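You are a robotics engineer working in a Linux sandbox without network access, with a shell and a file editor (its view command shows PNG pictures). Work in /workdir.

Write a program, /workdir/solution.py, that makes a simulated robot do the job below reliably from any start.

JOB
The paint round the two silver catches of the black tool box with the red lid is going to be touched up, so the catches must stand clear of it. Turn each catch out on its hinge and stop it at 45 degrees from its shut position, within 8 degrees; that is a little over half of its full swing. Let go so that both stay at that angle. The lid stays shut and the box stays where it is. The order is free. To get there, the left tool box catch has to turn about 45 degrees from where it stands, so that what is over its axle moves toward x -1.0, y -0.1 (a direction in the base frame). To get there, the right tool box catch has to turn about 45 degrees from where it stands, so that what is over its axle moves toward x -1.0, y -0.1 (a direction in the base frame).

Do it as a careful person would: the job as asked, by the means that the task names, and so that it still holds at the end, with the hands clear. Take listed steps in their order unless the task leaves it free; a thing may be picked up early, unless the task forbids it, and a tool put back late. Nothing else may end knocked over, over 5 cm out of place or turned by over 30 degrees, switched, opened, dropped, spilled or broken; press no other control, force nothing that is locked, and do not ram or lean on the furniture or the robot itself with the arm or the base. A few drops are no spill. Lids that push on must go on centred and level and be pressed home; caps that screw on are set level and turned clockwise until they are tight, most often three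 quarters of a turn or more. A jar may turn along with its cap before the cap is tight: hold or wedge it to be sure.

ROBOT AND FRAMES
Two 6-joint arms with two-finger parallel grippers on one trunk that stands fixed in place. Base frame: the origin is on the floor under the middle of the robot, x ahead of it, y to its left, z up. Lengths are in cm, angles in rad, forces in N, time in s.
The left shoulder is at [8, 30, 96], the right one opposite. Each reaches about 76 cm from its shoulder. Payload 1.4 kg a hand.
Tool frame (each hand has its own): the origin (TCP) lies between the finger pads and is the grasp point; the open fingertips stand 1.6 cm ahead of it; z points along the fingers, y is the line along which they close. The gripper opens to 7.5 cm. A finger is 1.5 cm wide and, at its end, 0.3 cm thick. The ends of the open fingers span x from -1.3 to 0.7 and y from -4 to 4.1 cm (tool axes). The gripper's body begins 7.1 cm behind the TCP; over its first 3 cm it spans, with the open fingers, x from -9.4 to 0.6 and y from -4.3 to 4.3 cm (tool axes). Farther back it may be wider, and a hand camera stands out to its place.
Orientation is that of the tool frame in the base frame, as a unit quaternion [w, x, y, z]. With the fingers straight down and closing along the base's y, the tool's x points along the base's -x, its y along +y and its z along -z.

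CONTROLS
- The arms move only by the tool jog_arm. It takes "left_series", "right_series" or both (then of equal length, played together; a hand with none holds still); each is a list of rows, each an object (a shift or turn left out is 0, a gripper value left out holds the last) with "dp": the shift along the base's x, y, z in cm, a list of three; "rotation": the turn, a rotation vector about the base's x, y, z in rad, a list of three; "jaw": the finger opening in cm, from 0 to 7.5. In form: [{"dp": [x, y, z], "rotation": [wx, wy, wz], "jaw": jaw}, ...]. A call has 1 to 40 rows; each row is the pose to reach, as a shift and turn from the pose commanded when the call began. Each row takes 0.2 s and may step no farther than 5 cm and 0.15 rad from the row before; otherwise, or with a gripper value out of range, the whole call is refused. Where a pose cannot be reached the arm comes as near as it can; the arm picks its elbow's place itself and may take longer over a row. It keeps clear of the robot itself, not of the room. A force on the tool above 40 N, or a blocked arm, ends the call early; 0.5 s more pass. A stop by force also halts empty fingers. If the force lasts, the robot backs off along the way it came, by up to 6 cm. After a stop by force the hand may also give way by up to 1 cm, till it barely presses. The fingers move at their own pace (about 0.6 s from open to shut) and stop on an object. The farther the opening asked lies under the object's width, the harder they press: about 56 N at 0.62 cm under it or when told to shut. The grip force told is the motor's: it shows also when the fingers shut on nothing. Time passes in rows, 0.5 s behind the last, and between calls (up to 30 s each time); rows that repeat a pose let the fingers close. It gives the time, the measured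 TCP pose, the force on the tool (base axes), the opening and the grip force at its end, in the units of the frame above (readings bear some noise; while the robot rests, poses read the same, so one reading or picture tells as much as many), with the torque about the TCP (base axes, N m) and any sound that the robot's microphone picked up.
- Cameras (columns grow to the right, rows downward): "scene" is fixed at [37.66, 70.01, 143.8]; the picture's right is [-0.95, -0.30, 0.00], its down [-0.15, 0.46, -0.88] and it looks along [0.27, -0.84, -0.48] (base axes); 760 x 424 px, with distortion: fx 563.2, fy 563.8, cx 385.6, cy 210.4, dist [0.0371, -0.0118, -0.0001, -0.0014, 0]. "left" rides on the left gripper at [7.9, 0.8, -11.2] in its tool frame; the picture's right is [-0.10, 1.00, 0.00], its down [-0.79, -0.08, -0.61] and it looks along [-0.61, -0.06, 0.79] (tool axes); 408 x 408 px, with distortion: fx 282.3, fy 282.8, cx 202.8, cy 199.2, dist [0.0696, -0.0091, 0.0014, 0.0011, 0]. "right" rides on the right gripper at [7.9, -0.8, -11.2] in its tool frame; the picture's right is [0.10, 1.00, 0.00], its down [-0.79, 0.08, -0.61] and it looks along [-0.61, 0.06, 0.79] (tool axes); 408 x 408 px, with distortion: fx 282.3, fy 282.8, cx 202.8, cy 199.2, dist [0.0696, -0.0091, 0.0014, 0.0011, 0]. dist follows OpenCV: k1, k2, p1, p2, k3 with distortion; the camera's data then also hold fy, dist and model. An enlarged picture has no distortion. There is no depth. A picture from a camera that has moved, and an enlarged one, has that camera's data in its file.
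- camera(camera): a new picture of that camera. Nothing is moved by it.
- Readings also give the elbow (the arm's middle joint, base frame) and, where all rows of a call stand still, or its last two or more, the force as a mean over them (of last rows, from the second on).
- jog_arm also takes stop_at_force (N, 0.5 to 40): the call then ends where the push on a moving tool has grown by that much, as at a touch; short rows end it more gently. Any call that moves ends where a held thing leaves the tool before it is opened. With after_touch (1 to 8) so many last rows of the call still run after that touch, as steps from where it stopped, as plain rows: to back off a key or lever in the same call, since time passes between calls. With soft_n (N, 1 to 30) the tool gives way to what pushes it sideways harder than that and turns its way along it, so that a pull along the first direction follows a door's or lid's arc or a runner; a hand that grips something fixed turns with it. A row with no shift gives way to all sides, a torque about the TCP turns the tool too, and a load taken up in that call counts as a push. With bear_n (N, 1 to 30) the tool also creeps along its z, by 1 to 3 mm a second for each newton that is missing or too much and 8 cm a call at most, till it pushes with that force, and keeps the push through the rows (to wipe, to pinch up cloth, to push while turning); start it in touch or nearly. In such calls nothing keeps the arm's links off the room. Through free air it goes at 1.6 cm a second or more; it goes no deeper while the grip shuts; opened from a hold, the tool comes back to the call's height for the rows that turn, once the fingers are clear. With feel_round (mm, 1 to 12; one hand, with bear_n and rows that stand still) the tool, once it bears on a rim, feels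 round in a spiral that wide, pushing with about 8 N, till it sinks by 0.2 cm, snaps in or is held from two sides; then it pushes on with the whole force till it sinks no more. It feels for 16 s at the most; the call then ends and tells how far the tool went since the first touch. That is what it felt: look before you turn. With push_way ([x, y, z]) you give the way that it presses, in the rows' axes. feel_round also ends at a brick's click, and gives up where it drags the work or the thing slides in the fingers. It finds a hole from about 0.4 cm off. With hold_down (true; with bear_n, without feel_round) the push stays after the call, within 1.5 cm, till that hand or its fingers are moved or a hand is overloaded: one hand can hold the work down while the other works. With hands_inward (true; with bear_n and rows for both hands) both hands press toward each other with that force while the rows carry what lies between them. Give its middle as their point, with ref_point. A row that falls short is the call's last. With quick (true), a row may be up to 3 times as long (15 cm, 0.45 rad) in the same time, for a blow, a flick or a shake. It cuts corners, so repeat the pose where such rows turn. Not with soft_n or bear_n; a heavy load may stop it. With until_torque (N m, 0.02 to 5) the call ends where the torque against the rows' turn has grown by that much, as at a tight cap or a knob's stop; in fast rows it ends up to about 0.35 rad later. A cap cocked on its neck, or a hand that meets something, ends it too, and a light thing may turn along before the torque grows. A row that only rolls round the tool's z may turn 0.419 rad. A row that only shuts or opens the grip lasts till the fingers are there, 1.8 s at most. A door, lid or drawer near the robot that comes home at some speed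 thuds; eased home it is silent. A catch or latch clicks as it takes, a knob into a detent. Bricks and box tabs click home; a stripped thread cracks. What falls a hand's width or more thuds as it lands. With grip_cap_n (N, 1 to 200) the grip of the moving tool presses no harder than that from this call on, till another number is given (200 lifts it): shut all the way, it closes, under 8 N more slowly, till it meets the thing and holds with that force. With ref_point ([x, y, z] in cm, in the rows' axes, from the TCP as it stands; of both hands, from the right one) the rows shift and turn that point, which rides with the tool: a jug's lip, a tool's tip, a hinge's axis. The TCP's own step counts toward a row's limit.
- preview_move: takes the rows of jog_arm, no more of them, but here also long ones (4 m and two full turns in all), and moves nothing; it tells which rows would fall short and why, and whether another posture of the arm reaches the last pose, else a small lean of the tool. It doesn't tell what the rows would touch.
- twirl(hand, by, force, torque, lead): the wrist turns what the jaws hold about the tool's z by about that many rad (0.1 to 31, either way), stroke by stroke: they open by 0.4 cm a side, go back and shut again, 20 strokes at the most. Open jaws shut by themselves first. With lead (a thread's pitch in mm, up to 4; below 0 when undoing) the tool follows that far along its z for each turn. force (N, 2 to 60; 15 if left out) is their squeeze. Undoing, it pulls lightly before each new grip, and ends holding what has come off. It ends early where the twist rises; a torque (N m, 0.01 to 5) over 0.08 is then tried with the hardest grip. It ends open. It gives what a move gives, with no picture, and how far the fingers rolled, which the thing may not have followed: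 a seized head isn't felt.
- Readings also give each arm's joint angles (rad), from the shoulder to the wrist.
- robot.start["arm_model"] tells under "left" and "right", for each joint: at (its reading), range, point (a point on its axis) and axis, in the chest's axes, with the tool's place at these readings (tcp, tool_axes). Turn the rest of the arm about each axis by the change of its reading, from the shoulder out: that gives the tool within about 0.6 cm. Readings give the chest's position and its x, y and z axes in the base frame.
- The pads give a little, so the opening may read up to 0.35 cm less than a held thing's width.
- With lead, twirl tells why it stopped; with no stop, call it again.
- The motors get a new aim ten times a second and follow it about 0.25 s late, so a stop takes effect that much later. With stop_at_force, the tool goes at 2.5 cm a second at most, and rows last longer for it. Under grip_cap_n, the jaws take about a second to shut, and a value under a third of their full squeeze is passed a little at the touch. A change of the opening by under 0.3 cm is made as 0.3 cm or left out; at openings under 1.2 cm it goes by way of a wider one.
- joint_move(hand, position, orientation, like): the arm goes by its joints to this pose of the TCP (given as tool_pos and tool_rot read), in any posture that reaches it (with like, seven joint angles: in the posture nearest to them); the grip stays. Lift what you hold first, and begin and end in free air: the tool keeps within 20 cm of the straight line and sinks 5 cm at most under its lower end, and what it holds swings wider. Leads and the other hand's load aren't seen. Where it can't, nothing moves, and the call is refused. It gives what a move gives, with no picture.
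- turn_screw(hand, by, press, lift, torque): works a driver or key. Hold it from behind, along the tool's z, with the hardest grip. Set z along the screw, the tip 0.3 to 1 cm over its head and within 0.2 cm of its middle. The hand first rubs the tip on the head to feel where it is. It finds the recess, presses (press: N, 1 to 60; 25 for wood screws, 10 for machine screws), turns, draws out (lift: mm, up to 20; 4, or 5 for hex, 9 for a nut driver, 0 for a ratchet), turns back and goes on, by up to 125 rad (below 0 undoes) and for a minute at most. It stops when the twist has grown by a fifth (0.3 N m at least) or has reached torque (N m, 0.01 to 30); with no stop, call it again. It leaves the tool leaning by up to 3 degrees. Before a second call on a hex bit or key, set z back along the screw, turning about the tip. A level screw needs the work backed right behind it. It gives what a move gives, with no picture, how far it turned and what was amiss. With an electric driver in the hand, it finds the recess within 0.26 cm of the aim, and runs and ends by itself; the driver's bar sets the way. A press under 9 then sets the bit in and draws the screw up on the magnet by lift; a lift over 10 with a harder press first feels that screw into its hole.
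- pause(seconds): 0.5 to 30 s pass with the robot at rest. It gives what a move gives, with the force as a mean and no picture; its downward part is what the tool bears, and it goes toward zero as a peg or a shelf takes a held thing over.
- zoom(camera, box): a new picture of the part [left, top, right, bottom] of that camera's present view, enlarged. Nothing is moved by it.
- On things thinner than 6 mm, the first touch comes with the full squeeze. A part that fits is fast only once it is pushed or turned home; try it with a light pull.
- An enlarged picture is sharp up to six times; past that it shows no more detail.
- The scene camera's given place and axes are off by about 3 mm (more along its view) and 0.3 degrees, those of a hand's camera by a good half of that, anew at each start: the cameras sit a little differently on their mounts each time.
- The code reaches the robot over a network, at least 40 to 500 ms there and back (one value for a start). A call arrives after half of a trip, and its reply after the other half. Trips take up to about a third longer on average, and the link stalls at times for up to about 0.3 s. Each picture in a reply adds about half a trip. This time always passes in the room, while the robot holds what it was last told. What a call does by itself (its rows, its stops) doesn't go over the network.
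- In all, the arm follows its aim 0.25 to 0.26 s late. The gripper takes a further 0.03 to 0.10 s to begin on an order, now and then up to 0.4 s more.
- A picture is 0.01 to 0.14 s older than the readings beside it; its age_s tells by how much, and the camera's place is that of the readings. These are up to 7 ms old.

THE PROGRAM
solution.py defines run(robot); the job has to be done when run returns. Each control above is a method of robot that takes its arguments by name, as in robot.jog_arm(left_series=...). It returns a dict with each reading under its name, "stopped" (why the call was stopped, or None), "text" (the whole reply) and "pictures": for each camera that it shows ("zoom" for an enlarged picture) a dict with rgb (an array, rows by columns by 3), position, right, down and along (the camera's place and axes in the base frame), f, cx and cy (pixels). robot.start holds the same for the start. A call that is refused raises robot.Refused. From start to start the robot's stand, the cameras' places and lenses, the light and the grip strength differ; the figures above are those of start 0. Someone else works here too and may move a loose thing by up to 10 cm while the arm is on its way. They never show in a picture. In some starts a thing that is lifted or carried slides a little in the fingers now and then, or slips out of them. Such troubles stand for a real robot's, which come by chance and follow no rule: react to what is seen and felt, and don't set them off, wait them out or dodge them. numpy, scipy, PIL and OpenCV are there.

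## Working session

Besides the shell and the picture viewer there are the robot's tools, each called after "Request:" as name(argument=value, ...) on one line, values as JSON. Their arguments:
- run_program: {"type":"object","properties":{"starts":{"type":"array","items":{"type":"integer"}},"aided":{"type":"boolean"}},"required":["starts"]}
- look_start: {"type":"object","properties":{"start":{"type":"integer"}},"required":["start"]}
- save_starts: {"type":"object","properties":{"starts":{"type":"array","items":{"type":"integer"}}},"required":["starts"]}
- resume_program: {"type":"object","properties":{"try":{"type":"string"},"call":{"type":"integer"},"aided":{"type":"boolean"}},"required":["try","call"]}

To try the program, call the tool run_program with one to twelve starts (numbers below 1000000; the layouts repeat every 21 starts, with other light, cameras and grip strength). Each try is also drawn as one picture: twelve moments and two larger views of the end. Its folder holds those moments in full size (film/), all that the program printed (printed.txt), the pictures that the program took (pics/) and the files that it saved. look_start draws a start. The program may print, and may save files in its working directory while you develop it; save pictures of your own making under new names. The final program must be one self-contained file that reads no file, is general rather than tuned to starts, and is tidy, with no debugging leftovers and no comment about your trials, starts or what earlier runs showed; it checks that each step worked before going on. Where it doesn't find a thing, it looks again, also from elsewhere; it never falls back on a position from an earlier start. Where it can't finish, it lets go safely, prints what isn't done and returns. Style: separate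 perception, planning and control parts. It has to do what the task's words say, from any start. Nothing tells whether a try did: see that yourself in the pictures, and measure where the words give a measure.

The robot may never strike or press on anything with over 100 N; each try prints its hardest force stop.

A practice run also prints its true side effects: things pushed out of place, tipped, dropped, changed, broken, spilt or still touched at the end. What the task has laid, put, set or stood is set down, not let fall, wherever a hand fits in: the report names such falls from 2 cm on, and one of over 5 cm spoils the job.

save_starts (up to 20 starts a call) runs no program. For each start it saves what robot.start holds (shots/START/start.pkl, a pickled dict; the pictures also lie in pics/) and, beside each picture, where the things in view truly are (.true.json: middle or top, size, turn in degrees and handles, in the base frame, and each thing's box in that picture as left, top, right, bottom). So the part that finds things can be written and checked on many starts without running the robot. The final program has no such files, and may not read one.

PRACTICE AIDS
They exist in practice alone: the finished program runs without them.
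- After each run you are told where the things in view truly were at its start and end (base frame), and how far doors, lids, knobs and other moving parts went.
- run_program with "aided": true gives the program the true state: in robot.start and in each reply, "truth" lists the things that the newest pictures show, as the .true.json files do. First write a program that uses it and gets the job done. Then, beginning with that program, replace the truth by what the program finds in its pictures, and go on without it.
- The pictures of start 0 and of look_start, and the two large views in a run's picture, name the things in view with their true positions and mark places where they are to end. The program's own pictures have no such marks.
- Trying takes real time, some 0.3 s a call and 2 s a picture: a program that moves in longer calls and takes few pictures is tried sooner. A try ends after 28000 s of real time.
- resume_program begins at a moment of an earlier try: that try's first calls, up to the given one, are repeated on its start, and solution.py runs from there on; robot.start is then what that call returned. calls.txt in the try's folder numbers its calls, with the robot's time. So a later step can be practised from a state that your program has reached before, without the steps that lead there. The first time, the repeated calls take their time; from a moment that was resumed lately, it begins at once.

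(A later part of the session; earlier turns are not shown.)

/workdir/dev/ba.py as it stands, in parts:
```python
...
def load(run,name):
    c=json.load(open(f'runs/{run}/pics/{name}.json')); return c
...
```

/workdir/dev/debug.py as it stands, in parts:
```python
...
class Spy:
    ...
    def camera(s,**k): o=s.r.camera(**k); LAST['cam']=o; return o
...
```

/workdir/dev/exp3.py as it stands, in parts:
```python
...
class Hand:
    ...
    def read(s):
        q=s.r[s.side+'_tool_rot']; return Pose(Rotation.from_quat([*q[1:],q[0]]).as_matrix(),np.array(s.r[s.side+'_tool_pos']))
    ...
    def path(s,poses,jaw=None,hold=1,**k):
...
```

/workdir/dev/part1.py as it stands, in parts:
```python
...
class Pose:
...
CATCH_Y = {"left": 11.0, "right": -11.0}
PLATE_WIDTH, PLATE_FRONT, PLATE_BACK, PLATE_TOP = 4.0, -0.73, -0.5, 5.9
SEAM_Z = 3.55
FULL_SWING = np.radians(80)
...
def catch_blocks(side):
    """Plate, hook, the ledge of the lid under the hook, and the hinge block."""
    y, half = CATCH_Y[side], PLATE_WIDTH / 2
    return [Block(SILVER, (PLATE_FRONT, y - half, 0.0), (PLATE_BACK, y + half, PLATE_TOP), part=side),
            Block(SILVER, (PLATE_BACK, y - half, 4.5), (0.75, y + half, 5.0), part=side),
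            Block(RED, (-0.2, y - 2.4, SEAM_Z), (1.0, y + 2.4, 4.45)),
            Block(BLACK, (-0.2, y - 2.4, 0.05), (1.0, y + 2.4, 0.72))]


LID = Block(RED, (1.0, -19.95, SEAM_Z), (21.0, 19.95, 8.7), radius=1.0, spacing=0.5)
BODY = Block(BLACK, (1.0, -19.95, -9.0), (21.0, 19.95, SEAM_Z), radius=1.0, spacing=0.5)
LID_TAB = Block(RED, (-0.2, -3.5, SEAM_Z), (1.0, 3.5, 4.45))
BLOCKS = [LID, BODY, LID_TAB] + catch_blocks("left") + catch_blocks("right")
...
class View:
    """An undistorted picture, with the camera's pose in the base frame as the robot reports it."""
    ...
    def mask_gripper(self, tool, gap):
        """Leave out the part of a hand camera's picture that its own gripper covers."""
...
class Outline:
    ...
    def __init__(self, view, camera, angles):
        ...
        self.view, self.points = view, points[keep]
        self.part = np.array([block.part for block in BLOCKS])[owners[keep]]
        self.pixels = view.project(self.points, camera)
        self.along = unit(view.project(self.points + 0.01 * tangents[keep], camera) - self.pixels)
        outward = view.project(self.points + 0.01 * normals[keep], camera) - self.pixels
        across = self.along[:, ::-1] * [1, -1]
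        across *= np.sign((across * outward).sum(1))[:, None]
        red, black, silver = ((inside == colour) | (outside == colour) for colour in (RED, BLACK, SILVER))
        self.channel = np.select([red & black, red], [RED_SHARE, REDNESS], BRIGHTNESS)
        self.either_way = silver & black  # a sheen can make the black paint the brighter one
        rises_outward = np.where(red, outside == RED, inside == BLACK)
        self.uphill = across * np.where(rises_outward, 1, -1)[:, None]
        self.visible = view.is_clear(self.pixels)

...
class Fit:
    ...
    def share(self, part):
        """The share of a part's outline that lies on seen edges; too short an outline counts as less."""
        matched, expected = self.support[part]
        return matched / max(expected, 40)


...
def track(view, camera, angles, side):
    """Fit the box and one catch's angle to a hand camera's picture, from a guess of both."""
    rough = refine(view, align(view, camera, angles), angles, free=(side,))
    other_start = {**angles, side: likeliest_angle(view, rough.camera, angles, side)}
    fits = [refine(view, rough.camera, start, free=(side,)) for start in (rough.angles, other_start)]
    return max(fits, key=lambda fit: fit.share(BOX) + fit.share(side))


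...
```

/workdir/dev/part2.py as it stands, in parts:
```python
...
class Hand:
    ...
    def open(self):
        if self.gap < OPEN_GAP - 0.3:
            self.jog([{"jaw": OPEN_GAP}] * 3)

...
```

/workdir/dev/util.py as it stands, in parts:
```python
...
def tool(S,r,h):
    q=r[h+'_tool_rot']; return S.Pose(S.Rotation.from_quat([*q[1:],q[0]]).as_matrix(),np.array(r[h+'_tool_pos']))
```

```bash
cd /workdir && cat dev/t_log.py dev/util.py dev/fit2.py; nproc; ls runs/*/log.pkl
```

```text
import sys; sys.path.insert(0,'dev')
import part1 as S
from util import *
np.set_printoptions(suppress=True,precision=2)
for run in sys.argv[1:]:
  for e in pickle.load(open(run+'/log.pkl','rb')):
    v=S.View(e['pic']); v.mask_gripper(tool(S,e['r'],e['side']),e['r'][e['side']+'_finger_gap'])
    ang={s:np.radians(e['truth'].get(s,0)) for s in S.SIDES}
    f=S.track(v,S.Pose(*e['guess']),ang,e['side'])
    print(e['side'],e['tag'],e['truth'][e['side']],'err %.1f'%(np.degrees(f.angles[e['side']])-e['truth'][e['side']]),f.support)
import numpy as np, cv2, json, pickle
from PIL import Image
def pic(png):
    c=json.load(open(png[:-4]+'.json')); c['rgb']=np.array(Image.open(png).convert('RGB')); return c
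def draw(S,view,fit,out,sc=2):
    o=S.Outline(view,fit.camera,fit.angles); off,seen=o.match(3)
    im=np.clip(view.rgb,0,255).astype(np.uint8).copy(); im[view.clear==0]=(im[view.clear==0]*0.8+np.array([0,0,50])).astype(np.uint8)
    im=cv2.resize(im,None,fx=sc,fy=sc,interpolation=cv2.INTER_CUBIC)
    for p,v,s,d in zip(o.pixels,o.visible,seen,off):
        if v: cv2.circle(im,tuple(int(x) for x in np.round((p+.5)*sc-.5)),1,(0,255,0) if s and abs(d)<1.2 else (0,100,255),-1)
    Image.fromarray(im).save(out)
def truebox(S,things):
    p=np.array([t['pivot'] for t in things]); return S.Pose(S.turn([0,0,np.radians(4)]),p.mean(0))
def tool(S,r,h):
    q=r[h+'_tool_rot']; return S.Pose(S.Rotation.from_quat([*q[1:],q[0]]).as_matrix(),np.array(r[h+'_tool_pos']))
import sys; sys.path.insert(0,'dev')
import part1 as S
from util import *
from scipy.optimize import least_squares
from scipy.sparse import lil_matrix
np.set_printoptions(suppress=True,precision=2)
D=dict(pf=-0.75,pb=-0.45,p0=0.0,p1=5.9,pw=2.0,hx=0.75,h0=4.5,h1=5.0,lx=-0.2,l0=3.55,bt=3.5,l1=4.45,lw=2.4,bf=1.0,bb=21.,bw=20.,top=8.7,bot=-9.0,r=1.0,rb=1.0,ins=0.,tw=3.5,k0=.05,k1=.72)
def blocks(d):
    B=S.Block
    out=[B(S.RED,(d['bf'],-d['bw'],d['l0']),(d['bb'],d['bw'],d['top']),d['r'],.5),B(S.BLACK,(d['bf']+d['ins'],-d['bw']+d['ins'],d['bot']),(d['bb'],d['bw']-d['ins'],d['bt']),d['rb'],.5),B(S.RED,(d['lx'],-d['tw'],d['l0']),(d['bf'],d['tw'],d['l1']))]
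    for s in S.SIDES:
        y=S.CATCH_Y[s]
        out+=[B(S.SILVER,(d['pf'],y-d['pw'],d['p0']),(d['pb'],y+d['pw'],d['p1']),part=s),B(S.SILVER,(d['pb'],y-d['pw'],d['h0']),(d['hx'],y+d['pw'],d['h1']),part=s),
              B(S.RED,(d['lx'],y-d['lw'],d['l0']),(d['bf'],y+d['lw'],d['l1'])),B(S.BLACK,(d['lx'],y-d['lw'],d['k0']),(d['bf'],y+d['lw'],d['k1']))]
    return out
import fit0
def P(d,ang):
    bl=blocks(d); return [(b.colour,np.array(b.low),np.array(b.high),b.radius,(0 if i==0 else 1 if i==1 else None),b.rotation(ang)) for i,b in enumerate(bl)]
data=[]
for run in sys.argv[1:]:
  for e in pickle.load(open(run+'/log.pkl','rb')):
    v=S.View(e['pic']); v.mask_gripper(tool(S,e['r'],e['side']),e['r'][e['side']+'_finger_gap'])
    ang={s:np.radians(e['truth'].get(s,0)) for s in S.SIDES}
    cam=S.Pose(*e['fit']); f=S.refine(v,cam,ang,reaches=(10,7,5,5,3,3,3,2))
    data.append([e,v,ang,f.camera])
def match(v,PP,cam,ang,rng):
    (Q,N,T,I),spec=fit0.edge_pts(PP,cam.pos)
    own=np.array([p[0] for p in PP])[I]; dist=np.linalg.norm(Q-cam.pos,axis=1); px=N*(dist/v.focal[0])[:,None]
    ci,_=S.first_hit(cam.pos,Q-px,ang,I); co,mo=S.first_hit(cam.pos,Q+1.5*px,ang,I); _,m2=S.first_hit(cam.pos,Q+3*px,ang,I)
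    keep=(np.minimum(ci,co)>dist-.2)&(mo!=own)&(mo==m2)&~((own==2)&(mo==3))&((Q-cam.pos)@cam.rot[:,2]>.5*dist)
    o=S.Outline.__new__(S.Outline); o.view=v; o.pixels=v.project(Q,cam); o.along=S.unit(v.project(Q+.01*T,cam)-o.pixels+1e-9)
    ac=o.along[:,::-1]*[1,-1]; ac*=np.sign((ac*(v.project(Q+.01*N,cam)-o.pixels)).sum(1))[:,None]
    red,black,silver=((own==c)|(mo==c) for c in (0,1,2)); o.channel=np.select([red&black,red],[1,0],2); o.either_way=silver&black; o.uphill=ac*np.where(np.where(red,mo==0,own==1),1,-1)[:,None]; o.visible=v.is_clear(o.pixels)&keep
    off,seen=o.match(rng); return spec,o.pixels+o.uphill*off[:,None],o.uphill,seen
N=[n for n in D if n not in ('bb',)]; D0=dict(D)
for it in range(5):
    S.BLOCKS[:]=blocks(D); H=np.zeros((len(N),)*2); g=np.zeros(len(N)); st=[]; allr=[]
    for e,v,ang,cam in data:
        PP=P(D,ang); spec,uu,n,seen=match(v,PP,cam,ang,3)
        Q=fit0.edge_pts(PP,cam.pos,spec)[0][0]
        res=lambda Q,c:((v.project(Q,c)-uu)*n).sum(1)[seen]
        r=res(Q,cam); allr.append(r)
        Jc=np.array([(res(Q,S.Pose(S.turn(x[3:])@cam.rot,cam.pos+x[:3]))-r)/1e-4 for x in 1e-4*np.eye(6)]).T
        Jd=np.array([(res(fit0.edge_pts(P({**D,k:D[k]+1e-3},ang),cam.pos,spec)[0][0],cam)-r)/1e-3 for k in N]).T
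        w=1/(1+(r/.8)**2); A=np.linalg.inv((Jc.T*w)@Jc+np.diag([1]*3+[400]*3)); Bm=(Jc.T*w)@Jd; b=(Jc.T*w)@r
        H+=(Jd.T*w)@Jd-Bm.T@A@Bm; g+=(Jd.T*w)@r-Bm.T@A@b; st.append((A,Bm,b))
    pr=1/0.05**2*np.ones(len(N)); x=-np.linalg.solve(H+np.diag(pr),g+pr*np.array([D[k]-D0[k] for k in N]))
    for k,dx in zip(N,x): D[k]+=dx
    for d,(A,Bm,b) in zip(data,st):
        c=-A@(b+Bm@x); d[3]=S.Pose(S.turn(c[3:])@d[3].rot,d[3].pos+c[:3])
    print(np.median(abs(np.concatenate(allr))).round(3),{k:round(float(D[k]),3) for k in N},flush=True)
2
runs/002_start0/log.pkl
runs/003_start13/log.pkl
runs/003_start16/log.pkl
runs/003_start4/log.pkl
runs/003_start5/log.pkl
runs/003_start6/log.pkl
runs/005_start0/log.pkl
runs/006_start0/log.pkl
runs/006_start2/log.pkl
runs/008_start0/log.pkl
runs/008_start1/log.pkl
runs/008_start3/log.pkl
runs/008_start5/log.pkl
runs/008_start6/log.pkl
runs/008_start9/log.pkl
```

View /workdir/shots/3/pics/000_scene.png

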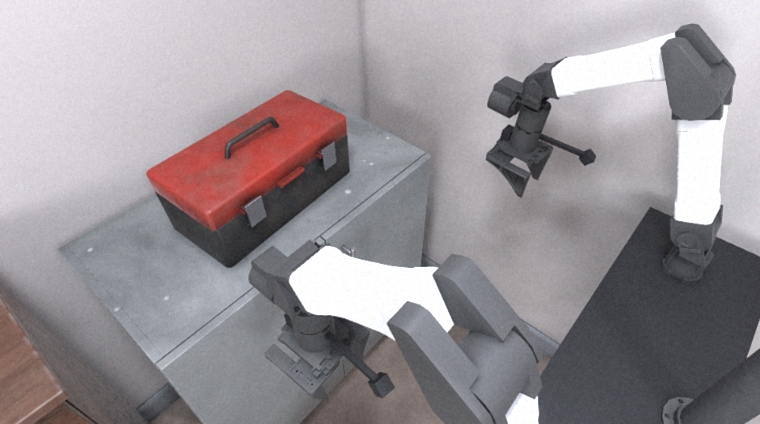

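```bash
cd /workdir && cat > dev/t_eval.py <<'E'
import sys,importlib; sys.path.insert(0,'dev')
from util import *
import collections
S=importlib.import_module(sys.argv[1])
np.set_printoptions(suppress=True,precision=1,linewidth=200)
G=collections.defaultdict(list); SH=collections.defaultdict(list)
for run in sys.argv[2:]:
  for e in pickle.load(open(run+'/log.pkl','rb')):
    if e['side'] not in e['truth']: continue
    v=S.View(e['pic']); v.mask_gripper(tool(S,e['r'],e['side']),e['r'][e['side']+'_finger_gap'])
    ang={s:np.radians(e['truth'].get(s,0)) for s in S.SIDES}
    f=S.track(v,S.Pose(*e['guess']),e['angles'],e['side'])
    t=e['truth'][e['side']]; x=f.camera.pos[0]; held=e['r'][e['side']+'_finger_gap']<6
    ph=('held%02d'%(t//15*15) if held else 'far' if x<-25 else 'near' if x<-19.5 else 'close')+('' if held else '_open' if t>20 else '_shut')
    G[ph].append(np.degrees(f.angles[e['side']])-t); SH[ph].append((f.share('box'),f.share(e['side'])))
for k in sorted(G):
    a=np.array(G[k]); s=np.array(SH[k]); print('%-11s n=%3d mean %5.1f sd %4.1f min %5.1f max %5.1f | share box mean %.2f min %.2f catch mean %.2f min %.2f'%(k,len(a),a.mean(),a.std(),a.min(),a.max(),s[:,0].mean(),s[:,0].min(),s[:,1].mean(),s[:,1].min()))
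E
sed 's/self.channel = np.select(\[red & black, red\], \[RED_SHARE, REDNESS\], BRIGHTNESS)/self.channel = np.where(red, REDNESS, BRIGHTNESS)/' dev/part1.py > dev/v_lin.py
R="runs/006_start0 runs/006_start2 runs/008_start0 runs/008_start1 runs/008_start3 runs/008_start5 runs/008_start6 runs/008_start9"
export OMP_NUM_THREADS=1
(time python3 dev/t_eval.py part1 $R > /tmp/a.txt) 2>/tmp/ta.txt & python3 dev/t_eval.py v_lin $R > /tmp/b.txt; wait; cat /tmp/a.txt /tmp/ta.txt; echo; cat /tmp/b.txt
```

```text
Traceback (most recent call last):
  File "/workdir/dev/t_eval.py", line 12, in <module>
    f=S.track(v,S.Pose(*e['guess']),e['angles'],e['side'])
                                    ~^^^^^^^^^^
KeyError: 'angles'

real	0m1.345s
user	0m0.506s
sys	0m0.147s
Traceback (most recent call last):
  File "/workdir/dev/t_eval.py", line 12, in <module>
    f=S.track(v,S.Pose(*e['guess']),e['angles'],e['side'])
                                    ~^^^^^^^^^^
KeyError: 'angles'
```

```bash
cd /workdir && sed -i "s/e\['angles'\]/e.get('angles',ang)/" dev/t_eval.py
R="runs/006_start0 runs/006_start2 runs/008_start0 runs/008_start1 runs/008_start3 runs/008_start5 runs/008_start6 runs/008_start9"
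export OMP_NUM_THREADS=1
(time python3 dev/t_eval.py part1 $R > /tmp/a.txt) 2>/tmp/ta.txt & python3 dev/t_eval.py v_lin $R > /tmp/b.txt; wait; cat /tmp/a.txt /tmp/ta.txt; echo; cat /tmp/b.txt
```

```text
close_open  n=  6 mean  -3.0 sd  1.1 min  -4.1 max  -1.4 | share box mean 0.97 min 0.89 catch mean 0.96 min 0.93
close_shut  n= 66 mean  -0.0 sd  0.9 min  -0.7 max   6.5 | share box mean 0.83 min 0.57 catch mean 0.94 min 0.64
far_open    n= 16 mean  -2.9 sd  0.6 min  -4.0 max  -1.9 | share box mean 0.97 min 0.86 catch mean 0.85 min 0.81
far_shut    n= 22 mean   3.0 sd  2.9 min   0.3 max  14.5 | share box mean 0.94 min 0.72 catch mean 1.00 min 0.99
held00      n= 32 mean  -0.5 sd  0.4 min  -1.6 max   0.5 | share box mean 0.81 min 0.64 catch mean 0.92 min 0.84
held15      n= 18 mean  -3.8 sd  1.9 min  -8.8 max  -1.5 | share box mean 0.93 min 0.87 catch mean 0.84 min 0.59
held30      n= 17 mean  -7.2 sd  2.6 min -10.6 max  -2.2 | share box mean 0.99 min 0.90 catch mean 0.88 min 0.60
held45      n= 16 mean  -3.0 sd  0.8 min  -4.0 max  -1.5 | share box mean 0.96 min 0.89 catch mean 0.96 min 0.88
near_open   n= 17 mean  -1.9 sd  0.7 min  -3.1 max   0.0 | share box mean 0.92 min 0.79 catch mean 0.90 min 0.80
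near_shut   n= 18 mean   0.2 sd  0.7 min  -0.7 max   1.7 | share box mean 0.94 min 0.86 catch mean 0.98 min 0.95

real	3m56.035s
user	3m20.677s
sys	0m1.640s

close_open  n=  6 mean  -1.0 sd  0.4 min  -1.8 max  -0.5 | share box mean 0.84 min 0.75 catch mean 0.96 min 0.93
close_shut  n= 63 mean   0.4 sd  3.8 min  -7.8 max  27.7 | share box mean 0.76 min 0.20 catch mean 0.94 min 0.45
far_open    n= 16 mean  -0.3 sd  1.1 min  -1.8 max   2.2 | share box mean 0.91 min 0.71 catch mean 0.85 min 0.80
far_shut    n= 22 mean   8.0 sd  4.5 min   1.3 max  19.0 | share box mean 0.93 min 0.74 catch mean 1.00 min 0.99
held00      n= 32 mean  -0.4 sd  0.4 min  -1.2 max   0.5 | share box mean 0.79 min 0.59 catch mean 0.93 min 0.84
held15      n= 18 mean  -1.7 sd  1.1 min  -3.8 max   1.7 | share box mean 0.79 min 0.72 catch mean 0.87 min 0.64
held30      n= 17 mean  -0.7 sd  1.3 min  -4.4 max   1.1 | share box mean 0.78 min 0.69 catch mean 0.92 min 0.68
held45      n= 16 mean  -1.0 sd  0.5 min  -2.5 max  -0.6 | share box mean 0.83 min 0.74 catch mean 0.97 min 0.93
near_open   n= 17 mean   0.3 sd  0.6 min  -0.9 max   1.5 | share box mean 0.77 min 0.63 catch mean 0.90 min 0.81
near_shut   n= 21 mean   8.3 sd  8.8 min   0.0 max  25.8 | share box mean 0.77 min 0.57 catch mean 0.91 min 0.70
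```

```bash
cd /workdir && export OMP_NUM_THREADS=1; (python3 dev/fit2.py runs/008_start0 runs/008_start1 runs/008_start5 > /tmp/a.txt) & python3 dev/fit2.py runs/008_start6 runs/008_start9 runs/006_start2 > /tmp/b.txt; wait; tail -2 /tmp/a.txt; tail -2 /tmp/b.txt
```

```text
0.17 {'pf': -0.754, 'pb': -0.526, 'p0': -0.071, 'p1': 5.834, 'pw': 2.013, 'hx': 0.71, 'h0': 4.5, 'h1': 4.977, 'lx': -0.192, 'l0': 3.374, 'bt': 3.461, 'l1': 4.366, 'lw': 2.469, 'bf': 1.065, 'bw': 19.891, 'top': 8.627, 'bot': -8.863, 'r': 0.842, 'rb': 0.798, 'ins': -0.0, 'tw': 3.541, 'k0': 0.05, 'k1': 0.72}
0.17 {'pf': -0.753, 'pb': -0.526, 'p0': -0.07, 'p1': 5.831, 'pw': 2.012, 'hx': 0.711, 'h0': 4.5, 'h1': 4.976, 'lx': -0.191, 'l0': 3.372, 'bt': 3.46, 'l1': 4.365, 'lw': 2.537, 'bf': 1.064, 'bw': 19.886, 'top': 8.625, 'bot': -8.86, 'r': 0.844, 'rb': 0.799, 'ins': 0.0, 'tw': 3.539, 'k0': 0.05, 'k1': 0.72}
0.163 {'pf': -0.758, 'pb': -0.522, 'p0': -0.048, 'p1': 5.824, 'pw': 1.999, 'hx': 0.683, 'h0': 4.491, 'h1': 4.96, 'lx': -0.216, 'l0': 3.388, 'bt': 3.448, 'l1': 4.378, 'lw': 2.559, 'bf': 1.045, 'bw': 19.855, 'top': 8.588, 'bot': -8.882, 'r': 0.823, 'rb': 0.822, 'ins': -0.009, 'tw': 3.562, 'k0': 0.05, 'k1': 0.72}
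0.163 {'pf': -0.758, 'pb': -0.52, 'p0': -0.048, 'p1': 5.823, 'pw': 1.999, 'hx': 0.682, 'h0': 4.49, 'h1': 4.96, 'lx': -0.215, 'l0': 3.386, 'bt': 3.446, 'l1': 4.377, 'lw': 2.585, 'bf': 1.043, 'bw': 19.854, 'top': 8.587, 'bot': -8.881, 'r': 0.825, 'rb': 0.822, 'ins': -0.008, 'tw': 3.566, 'k0': 0.05, 'k1': 0.72}
```

```bash
cd /workdir && cp dev/part1.py dev/part1_v1.py && python3 - <<'E'
p='dev/part1.py'; s=open(p).read()
s=s.replace("4.0, -0.73, -0.5, 5.9\nSEAM_Z = 3.55","4.0, -0.75, -0.52, 5.83\nSEAM_Z = 3.4")
s=s.replace("(PLATE_FRONT, y - half, 0.0)","(PLATE_FRONT, y - half, -0.06)")
s=s.replace("(0.75, y + half, 5.0)","(0.7, y + half, 4.97)")
s=s.replace("(-0.2, y - 2.4, SEAM_Z), (1.0, y + 2.4, 4.45)","(-0.2, y - 2.45, SEAM_Z), (1.05, y + 2.45, 4.37)")
s=s.replace("(-0.2, y - 2.4, 0.05), (1.0, y + 2.4, 0.72)","(-0.2, y - 2.45, 0.05), (1.05, y + 2.45, 0.72)")
s=s.replace("(1.0, -19.95, SEAM_Z), (21.0, 19.95, 8.7), radius=1.0","(1.05, -19.87, SEAM_Z), (21.0, 19.87, 8.6), radius=0.82")
s=s.replace("(1.0, -19.95, -9.0), (21.0, 19.95, SEAM_Z), radius=1.0","(1.05, -19.87, -8.87), (21.0, 19.87, SEAM_Z), radius=0.82")
s=s.replace("(-0.2, -3.5, SEAM_Z), (1.0, 3.5, 4.45)","(-0.2, -3.55, SEAM_Z), (1.05, 3.55, 4.37)")
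open(p,'w').write(s)
E
diff dev/part1.py dev/part1_v1.py | grep '^<'
export OMP_NUM_THREADS=1
python3 dev/t_eval.py part1 runs/006_start0 runs/008_start0 runs/008_start1 runs/008_start3 > /tmp/a.txt & python3 dev/t_eval.py part1 runs/006_start2 runs/008_start5 runs/008_start6 runs/008_start9 > /tmp/b.txt; wait; cat /tmp/a.txt; echo; cat /tmp/b.txt
```

```text
< PLATE_WIDTH, PLATE_FRONT, PLATE_BACK, PLATE_TOP = 4.0, -0.75, -0.52, 5.83
< SEAM_Z = 3.4
<     return [Block(SILVER, (PLATE_FRONT, y - half, -0.06), (PLATE_BACK, y + half, PLATE_TOP), part=side),
<             Block(SILVER, (PLATE_BACK, y - half, 4.5), (0.7, y + half, 4.97), part=side),
<             Block(RED, (-0.2, y - 2.45, SEAM_Z), (1.05, y + 2.45, 4.37)),
<             Block(BLACK, (-0.2, y - 2.45, 0.05), (1.05, y + 2.45, 0.72))]
< LID = Block(RED, (1.05, -19.87, SEAM_Z), (21.0, 19.87, 8.6), radius=0.82, spacing=0.5)
< BODY = Block(BLACK, (1.05, -19.87, -8.87), (21.0, 19.87, SEAM_Z), radius=0.82, spacing=0.5)
< LID_TAB = Block(RED, (-0.2, -3.55, SEAM_Z), (1.05, 3.55, 4.37))
close_open  n=  2 mean   0.4 sd  0.3 min   0.1 max   0.7 | share box mean 1.00 min 1.00 catch mean 0.95 min 0.95
close_shut  n= 38 mean  -0.4 sd  0.6 min  -3.1 max   0.6 | share box mean 0.99 min 0.91 catch mean 0.95 min 0.81
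far_open    n=  7 mean  -0.2 sd  0.8 min  -1.1 max   1.4 | share box mean 0.99 min 0.99 catch mean 0.85 min 0.82
far_shut    n= 13 mean   3.9 sd  3.2 min  -0.2 max   9.6 | share box mean 0.99 min 0.97 catch mean 0.99 min 0.96
held00      n= 14 mean  -0.6 sd  0.3 min  -1.2 max  -0.1 | share box mean 0.98 min 0.86 catch mean 0.91 min 0.84
held15      n=  9 mean   0.6 sd  1.5 min  -1.3 max   3.2 | share box mean 0.97 min 0.90 catch mean 0.86 min 0.81
held30      n=  9 mean   1.7 sd  1.3 min   0.4 max   4.6 | share box mean 1.00 min 0.99 catch mean 0.93 min 0.88
held45      n=  6 mean   0.0 sd  0.2 min  -0.4 max   0.3 | share box mean 0.99 min 0.97 catch mean 0.96 min 0.94
near_open   n=  7 mean  -0.1 sd  0.4 min  -0.8 max   0.3 | share box mean 0.98 min 0.94 catch mean 0.91 min 0.86
near_shut   n= 10 mean  -0.1 sd  1.3 min  -3.7 max   1.0 | share box mean 0.98 min 0.91 catch mean 0.97 min 0.95

close_open  n=  4 mean   0.1 sd  0.5 min  -0.6 max   0.9 | share box mean 0.97 min 0.90 catch mean 0.97 min 0.95
close_shut  n= 29 mean  -0.1 sd  0.3 min  -0.7 max   0.7 | share box mean 0.96 min 0.82 catch mean 0.97 min 0.80
far_open    n=  9 mean   0.6 sd  1.4 min  -1.4 max   3.4 | share box mean 0.97 min 0.89 catch mean 0.85 min 0.80
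far_shut    n=  9 mean   6.1 sd  5.1 min   0.3 max  17.3 | share box mean 0.97 min 0.79 catch mean 0.99 min 0.97
held00      n= 18 mean  -0.5 sd  0.3 min  -1.0 max   0.1 | share box mean 0.96 min 0.80 catch mean 0.93 min 0.84
held15      n=  9 mean   1.0 sd  2.4 min  -1.3 max   7.0 | share box mean 0.97 min 0.89 catch mean 0.87 min 0.75
held30      n=  8 mean   2.3 sd  1.7 min   0.2 max   5.1 | share box mean 0.98 min 0.89 catch mean 0.92 min 0.85
held45      n= 10 mean   0.8 sd  1.0 min  -0.3 max   3.2 | share box mean 0.94 min 0.87 catch mean 0.96 min 0.92
near_open   n= 10 mean   0.2 sd  0.5 min  -0.6 max   0.9 | share box mean 0.95 min 0.86 catch mean 0.90 min 0.84
near_shut   n=  7 mean   0.9 sd  1.4 min  -0.2 max   3.9 | share box mean 0.98 min 0.93 catch mean 0.98 min 0.96
```

```bash
cd /workdir && grep -v -e '^jog right' -e 'LOOK right' runs/008_start9/printed.txt | cut -c1-170 | head -70; grep -h 'catch:' runs/008_start*/printed.txt
```

```text
jog left [ 20.82 -13.68   4.54] [60.45, 16.72, 93.45] F [-2.9, 0.9, 1.1] gap 7.51 0.0 q4 1.871 
   LOOK left [-15.99  11.01   4.63] off [ 0.09 -0.05  0.32] [ 3.47  1.   -1.7 ] ang 1.9 TRUE 0.0 [[76.3, 18.2], [77.8, -3.7]] 0.96 1.00
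jog left [ 5.98  0.41 -1.13] [66.31, 16.81, 92.27] F [-3.2, 1.3, 3.0] gap 7.51 0.1 q4 1.775 
   LOOK left [-9.94 10.32  3.16] off [ 0.29 -0.33  0.03] [ 3.76 -0.27 -0.25] ang 0.4 TRUE 0.0 [[76.3, 18.2], [77.8, -3.7]] 0.96 0.96
attitude [1. 0. 0.]
jog left [2.93 0.89 2.43] [69.24, 17.81, 94.83] F [-4.4, 0.2, 0.4] gap 7.51 0.0 q4 1.656 
   LOOK left [-6.96 11.21  5.72] off [ 0.26 -0.26  0.05] [ 3.8  -0.36  0.15] ang -0.2 TRUE 0.0 [[76.3, 18.2], [77.8, -3.7]] 0.99 0.95
jog left [ 3.37  0.03 -0.12] [72.68, 17.72, 95.0] F [-7.2, 0.7, 1.5] gap 7.51 0.1 q4 1.449 
   LOOK left [-3.62 11.01  5.97] off [ 0.19 -0.17  0.08] [ 3.92  0.3  -0.21] ang -0.0 TRUE 0.0 [[76.3, 18.2], [77.8, -3.7]] 0.95 0.97
jog left [ 2.2   0.15 -0.37] [74.9, 18.03, 94.64] F [-9.2, 2.1, 1.3] gap 7.51 0.0 q4 1.299 
   LOOK left [-1.4  11.16  5.58] off [ 0.18 -0.13  0.07] [ 3.95  0.59 -0.32] ang -0.0 TRUE 0.0 [[76.3, 18.2], [77.8, -3.7]] 0.74 0.96
jog left [] [74.93, 18.01, 94.45] F [-5.8, 1.3, 1.1] gap 4.01 5.9 q4 1.293 
   LOOK left [-1.34 11.12  5.37] off [ 0.22 -0.12  0.05] [ 3.74  0.65 -0.29] ang -0.2 TRUE 0.0 [[76.3, 18.2], [77.8, -3.7]] 0.84 0.91
jog left [-1.15 -0.08 -0.25] [74.27, 17.77, 94.33] F [6.8, -2.6, -0.2] gap 4.0 4.7 q4 1.351 
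   LOOK left [-1.91 11.12  5.27] off [0.31 0.06 0.06] [ 3.74  0.79 -0.07] ang 6.2 TRUE 7.0 [[76.3, 18.2], [77.8, -3.7]] 0.88 0.93
jog left [-1.11 -0.08 -0.37] [73.19, 17.68, 93.97] F [7.0, -1.8, 0.3] gap 4.0 5.4 q4 1.426 
   LOOK left [-2.96 11.11  4.92] off [0.32 0.05 0.09] [ 3.8   0.83 -0.07] ang 17.4 TRUE 20.7 [[76.3, 18.2], [77.8, -3.7]] 0.92 0.86
jog left [-1.02 -0.07 -0.58] [72.11, 17.63, 93.24] F [6.5, -1.4, -0.1] gap 4.0 5.0 q4 1.496 
   LOOK left [-4.05 11.12  4.33] off [0.33 0.07 0.23] [ 3.88  1.54 -0.26] ang 24.9 TRUE 35.2 [[76.3, 18.2], [77.8, -3.7]] 1.00 0.86
jog left [-0.94 -0.07 -0.71] [71.15, 17.51, 92.24] F [6.5, -1.7, -0.1] gap 4.0 5.4 q4 1.553 
   LOOK left [-5.17 11.11  3.27] off [0.17 0.04 0.15] [ 3.95  1.61 -0.57] ang 46.3 TRUE 49.6 [[76.3, 18.2], [77.8, -3.7]] 0.99 0.97
jog left [] [70.93, 17.66, 91.72] F [3.5, -1.4, -1.5] gap 7.51 0.0 q4 1.564 
jog left [-4.6  -0.33  1.  ] [66.27, 17.58, 92.21] F [4.9, -1.3, -2.2] gap 7.51 0.1 q4 1.817 
jog left [-5.9  -0.98  0.76] [60.51, 16.62, 93.3] F [3.5, -1.3, -2.7] gap 7.51 0.1 q4 1.899 
   LOOK left [-15.95  10.83   3.97] off [ 0.06 -0.07 -0.17] [ 3.8  -0.26 -1.51] ang 47.7 TRUE 50.0 [[76.3, 18.2], [77.8, -3.7]] 0.96 0.86
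jog left [ 5.92  0.59 -0.47] [65.97, 17.06, 93.48] F [-5.1, 0.7, 0.2] gap 7.51 0.1 q4 1.78 
   LOOK left [-10.52  10.73   4.44] off [ 0.04 -0.23  0.1 ] [ 3.99  0.41 -1.13] ang 47.9 TRUE 50.0 [[76.3, 18.2], [77.8, -3.7]] 0.94 0.91
jog left [-26.26  13.33  -4.89] [39.93, 30.33, 88.57] F [-3.4, 0.1, 0.1] gap 7.51 0.1 q4 1.632 
attitude [0.99 0.12 0.12]
attitude [1. 0. 0.]
Done: the left catch stands at 47.8 degrees.
Done: the right catch stands at 46.0 degrees.
right catch: the fingers did not come to rest beside the plate
right catch: the fingers did not come to rest beside the plate
right catch: the arm was stopped: stopped in row 6 (right hand): the arm was blocked; the commanded pose is now the measured one
right catch: the fingers did not come to rest beside the plate
right catch: the catch is out of reach
right catch: the catch is out of reach
right catch: the fingers met something wider than the plate
```

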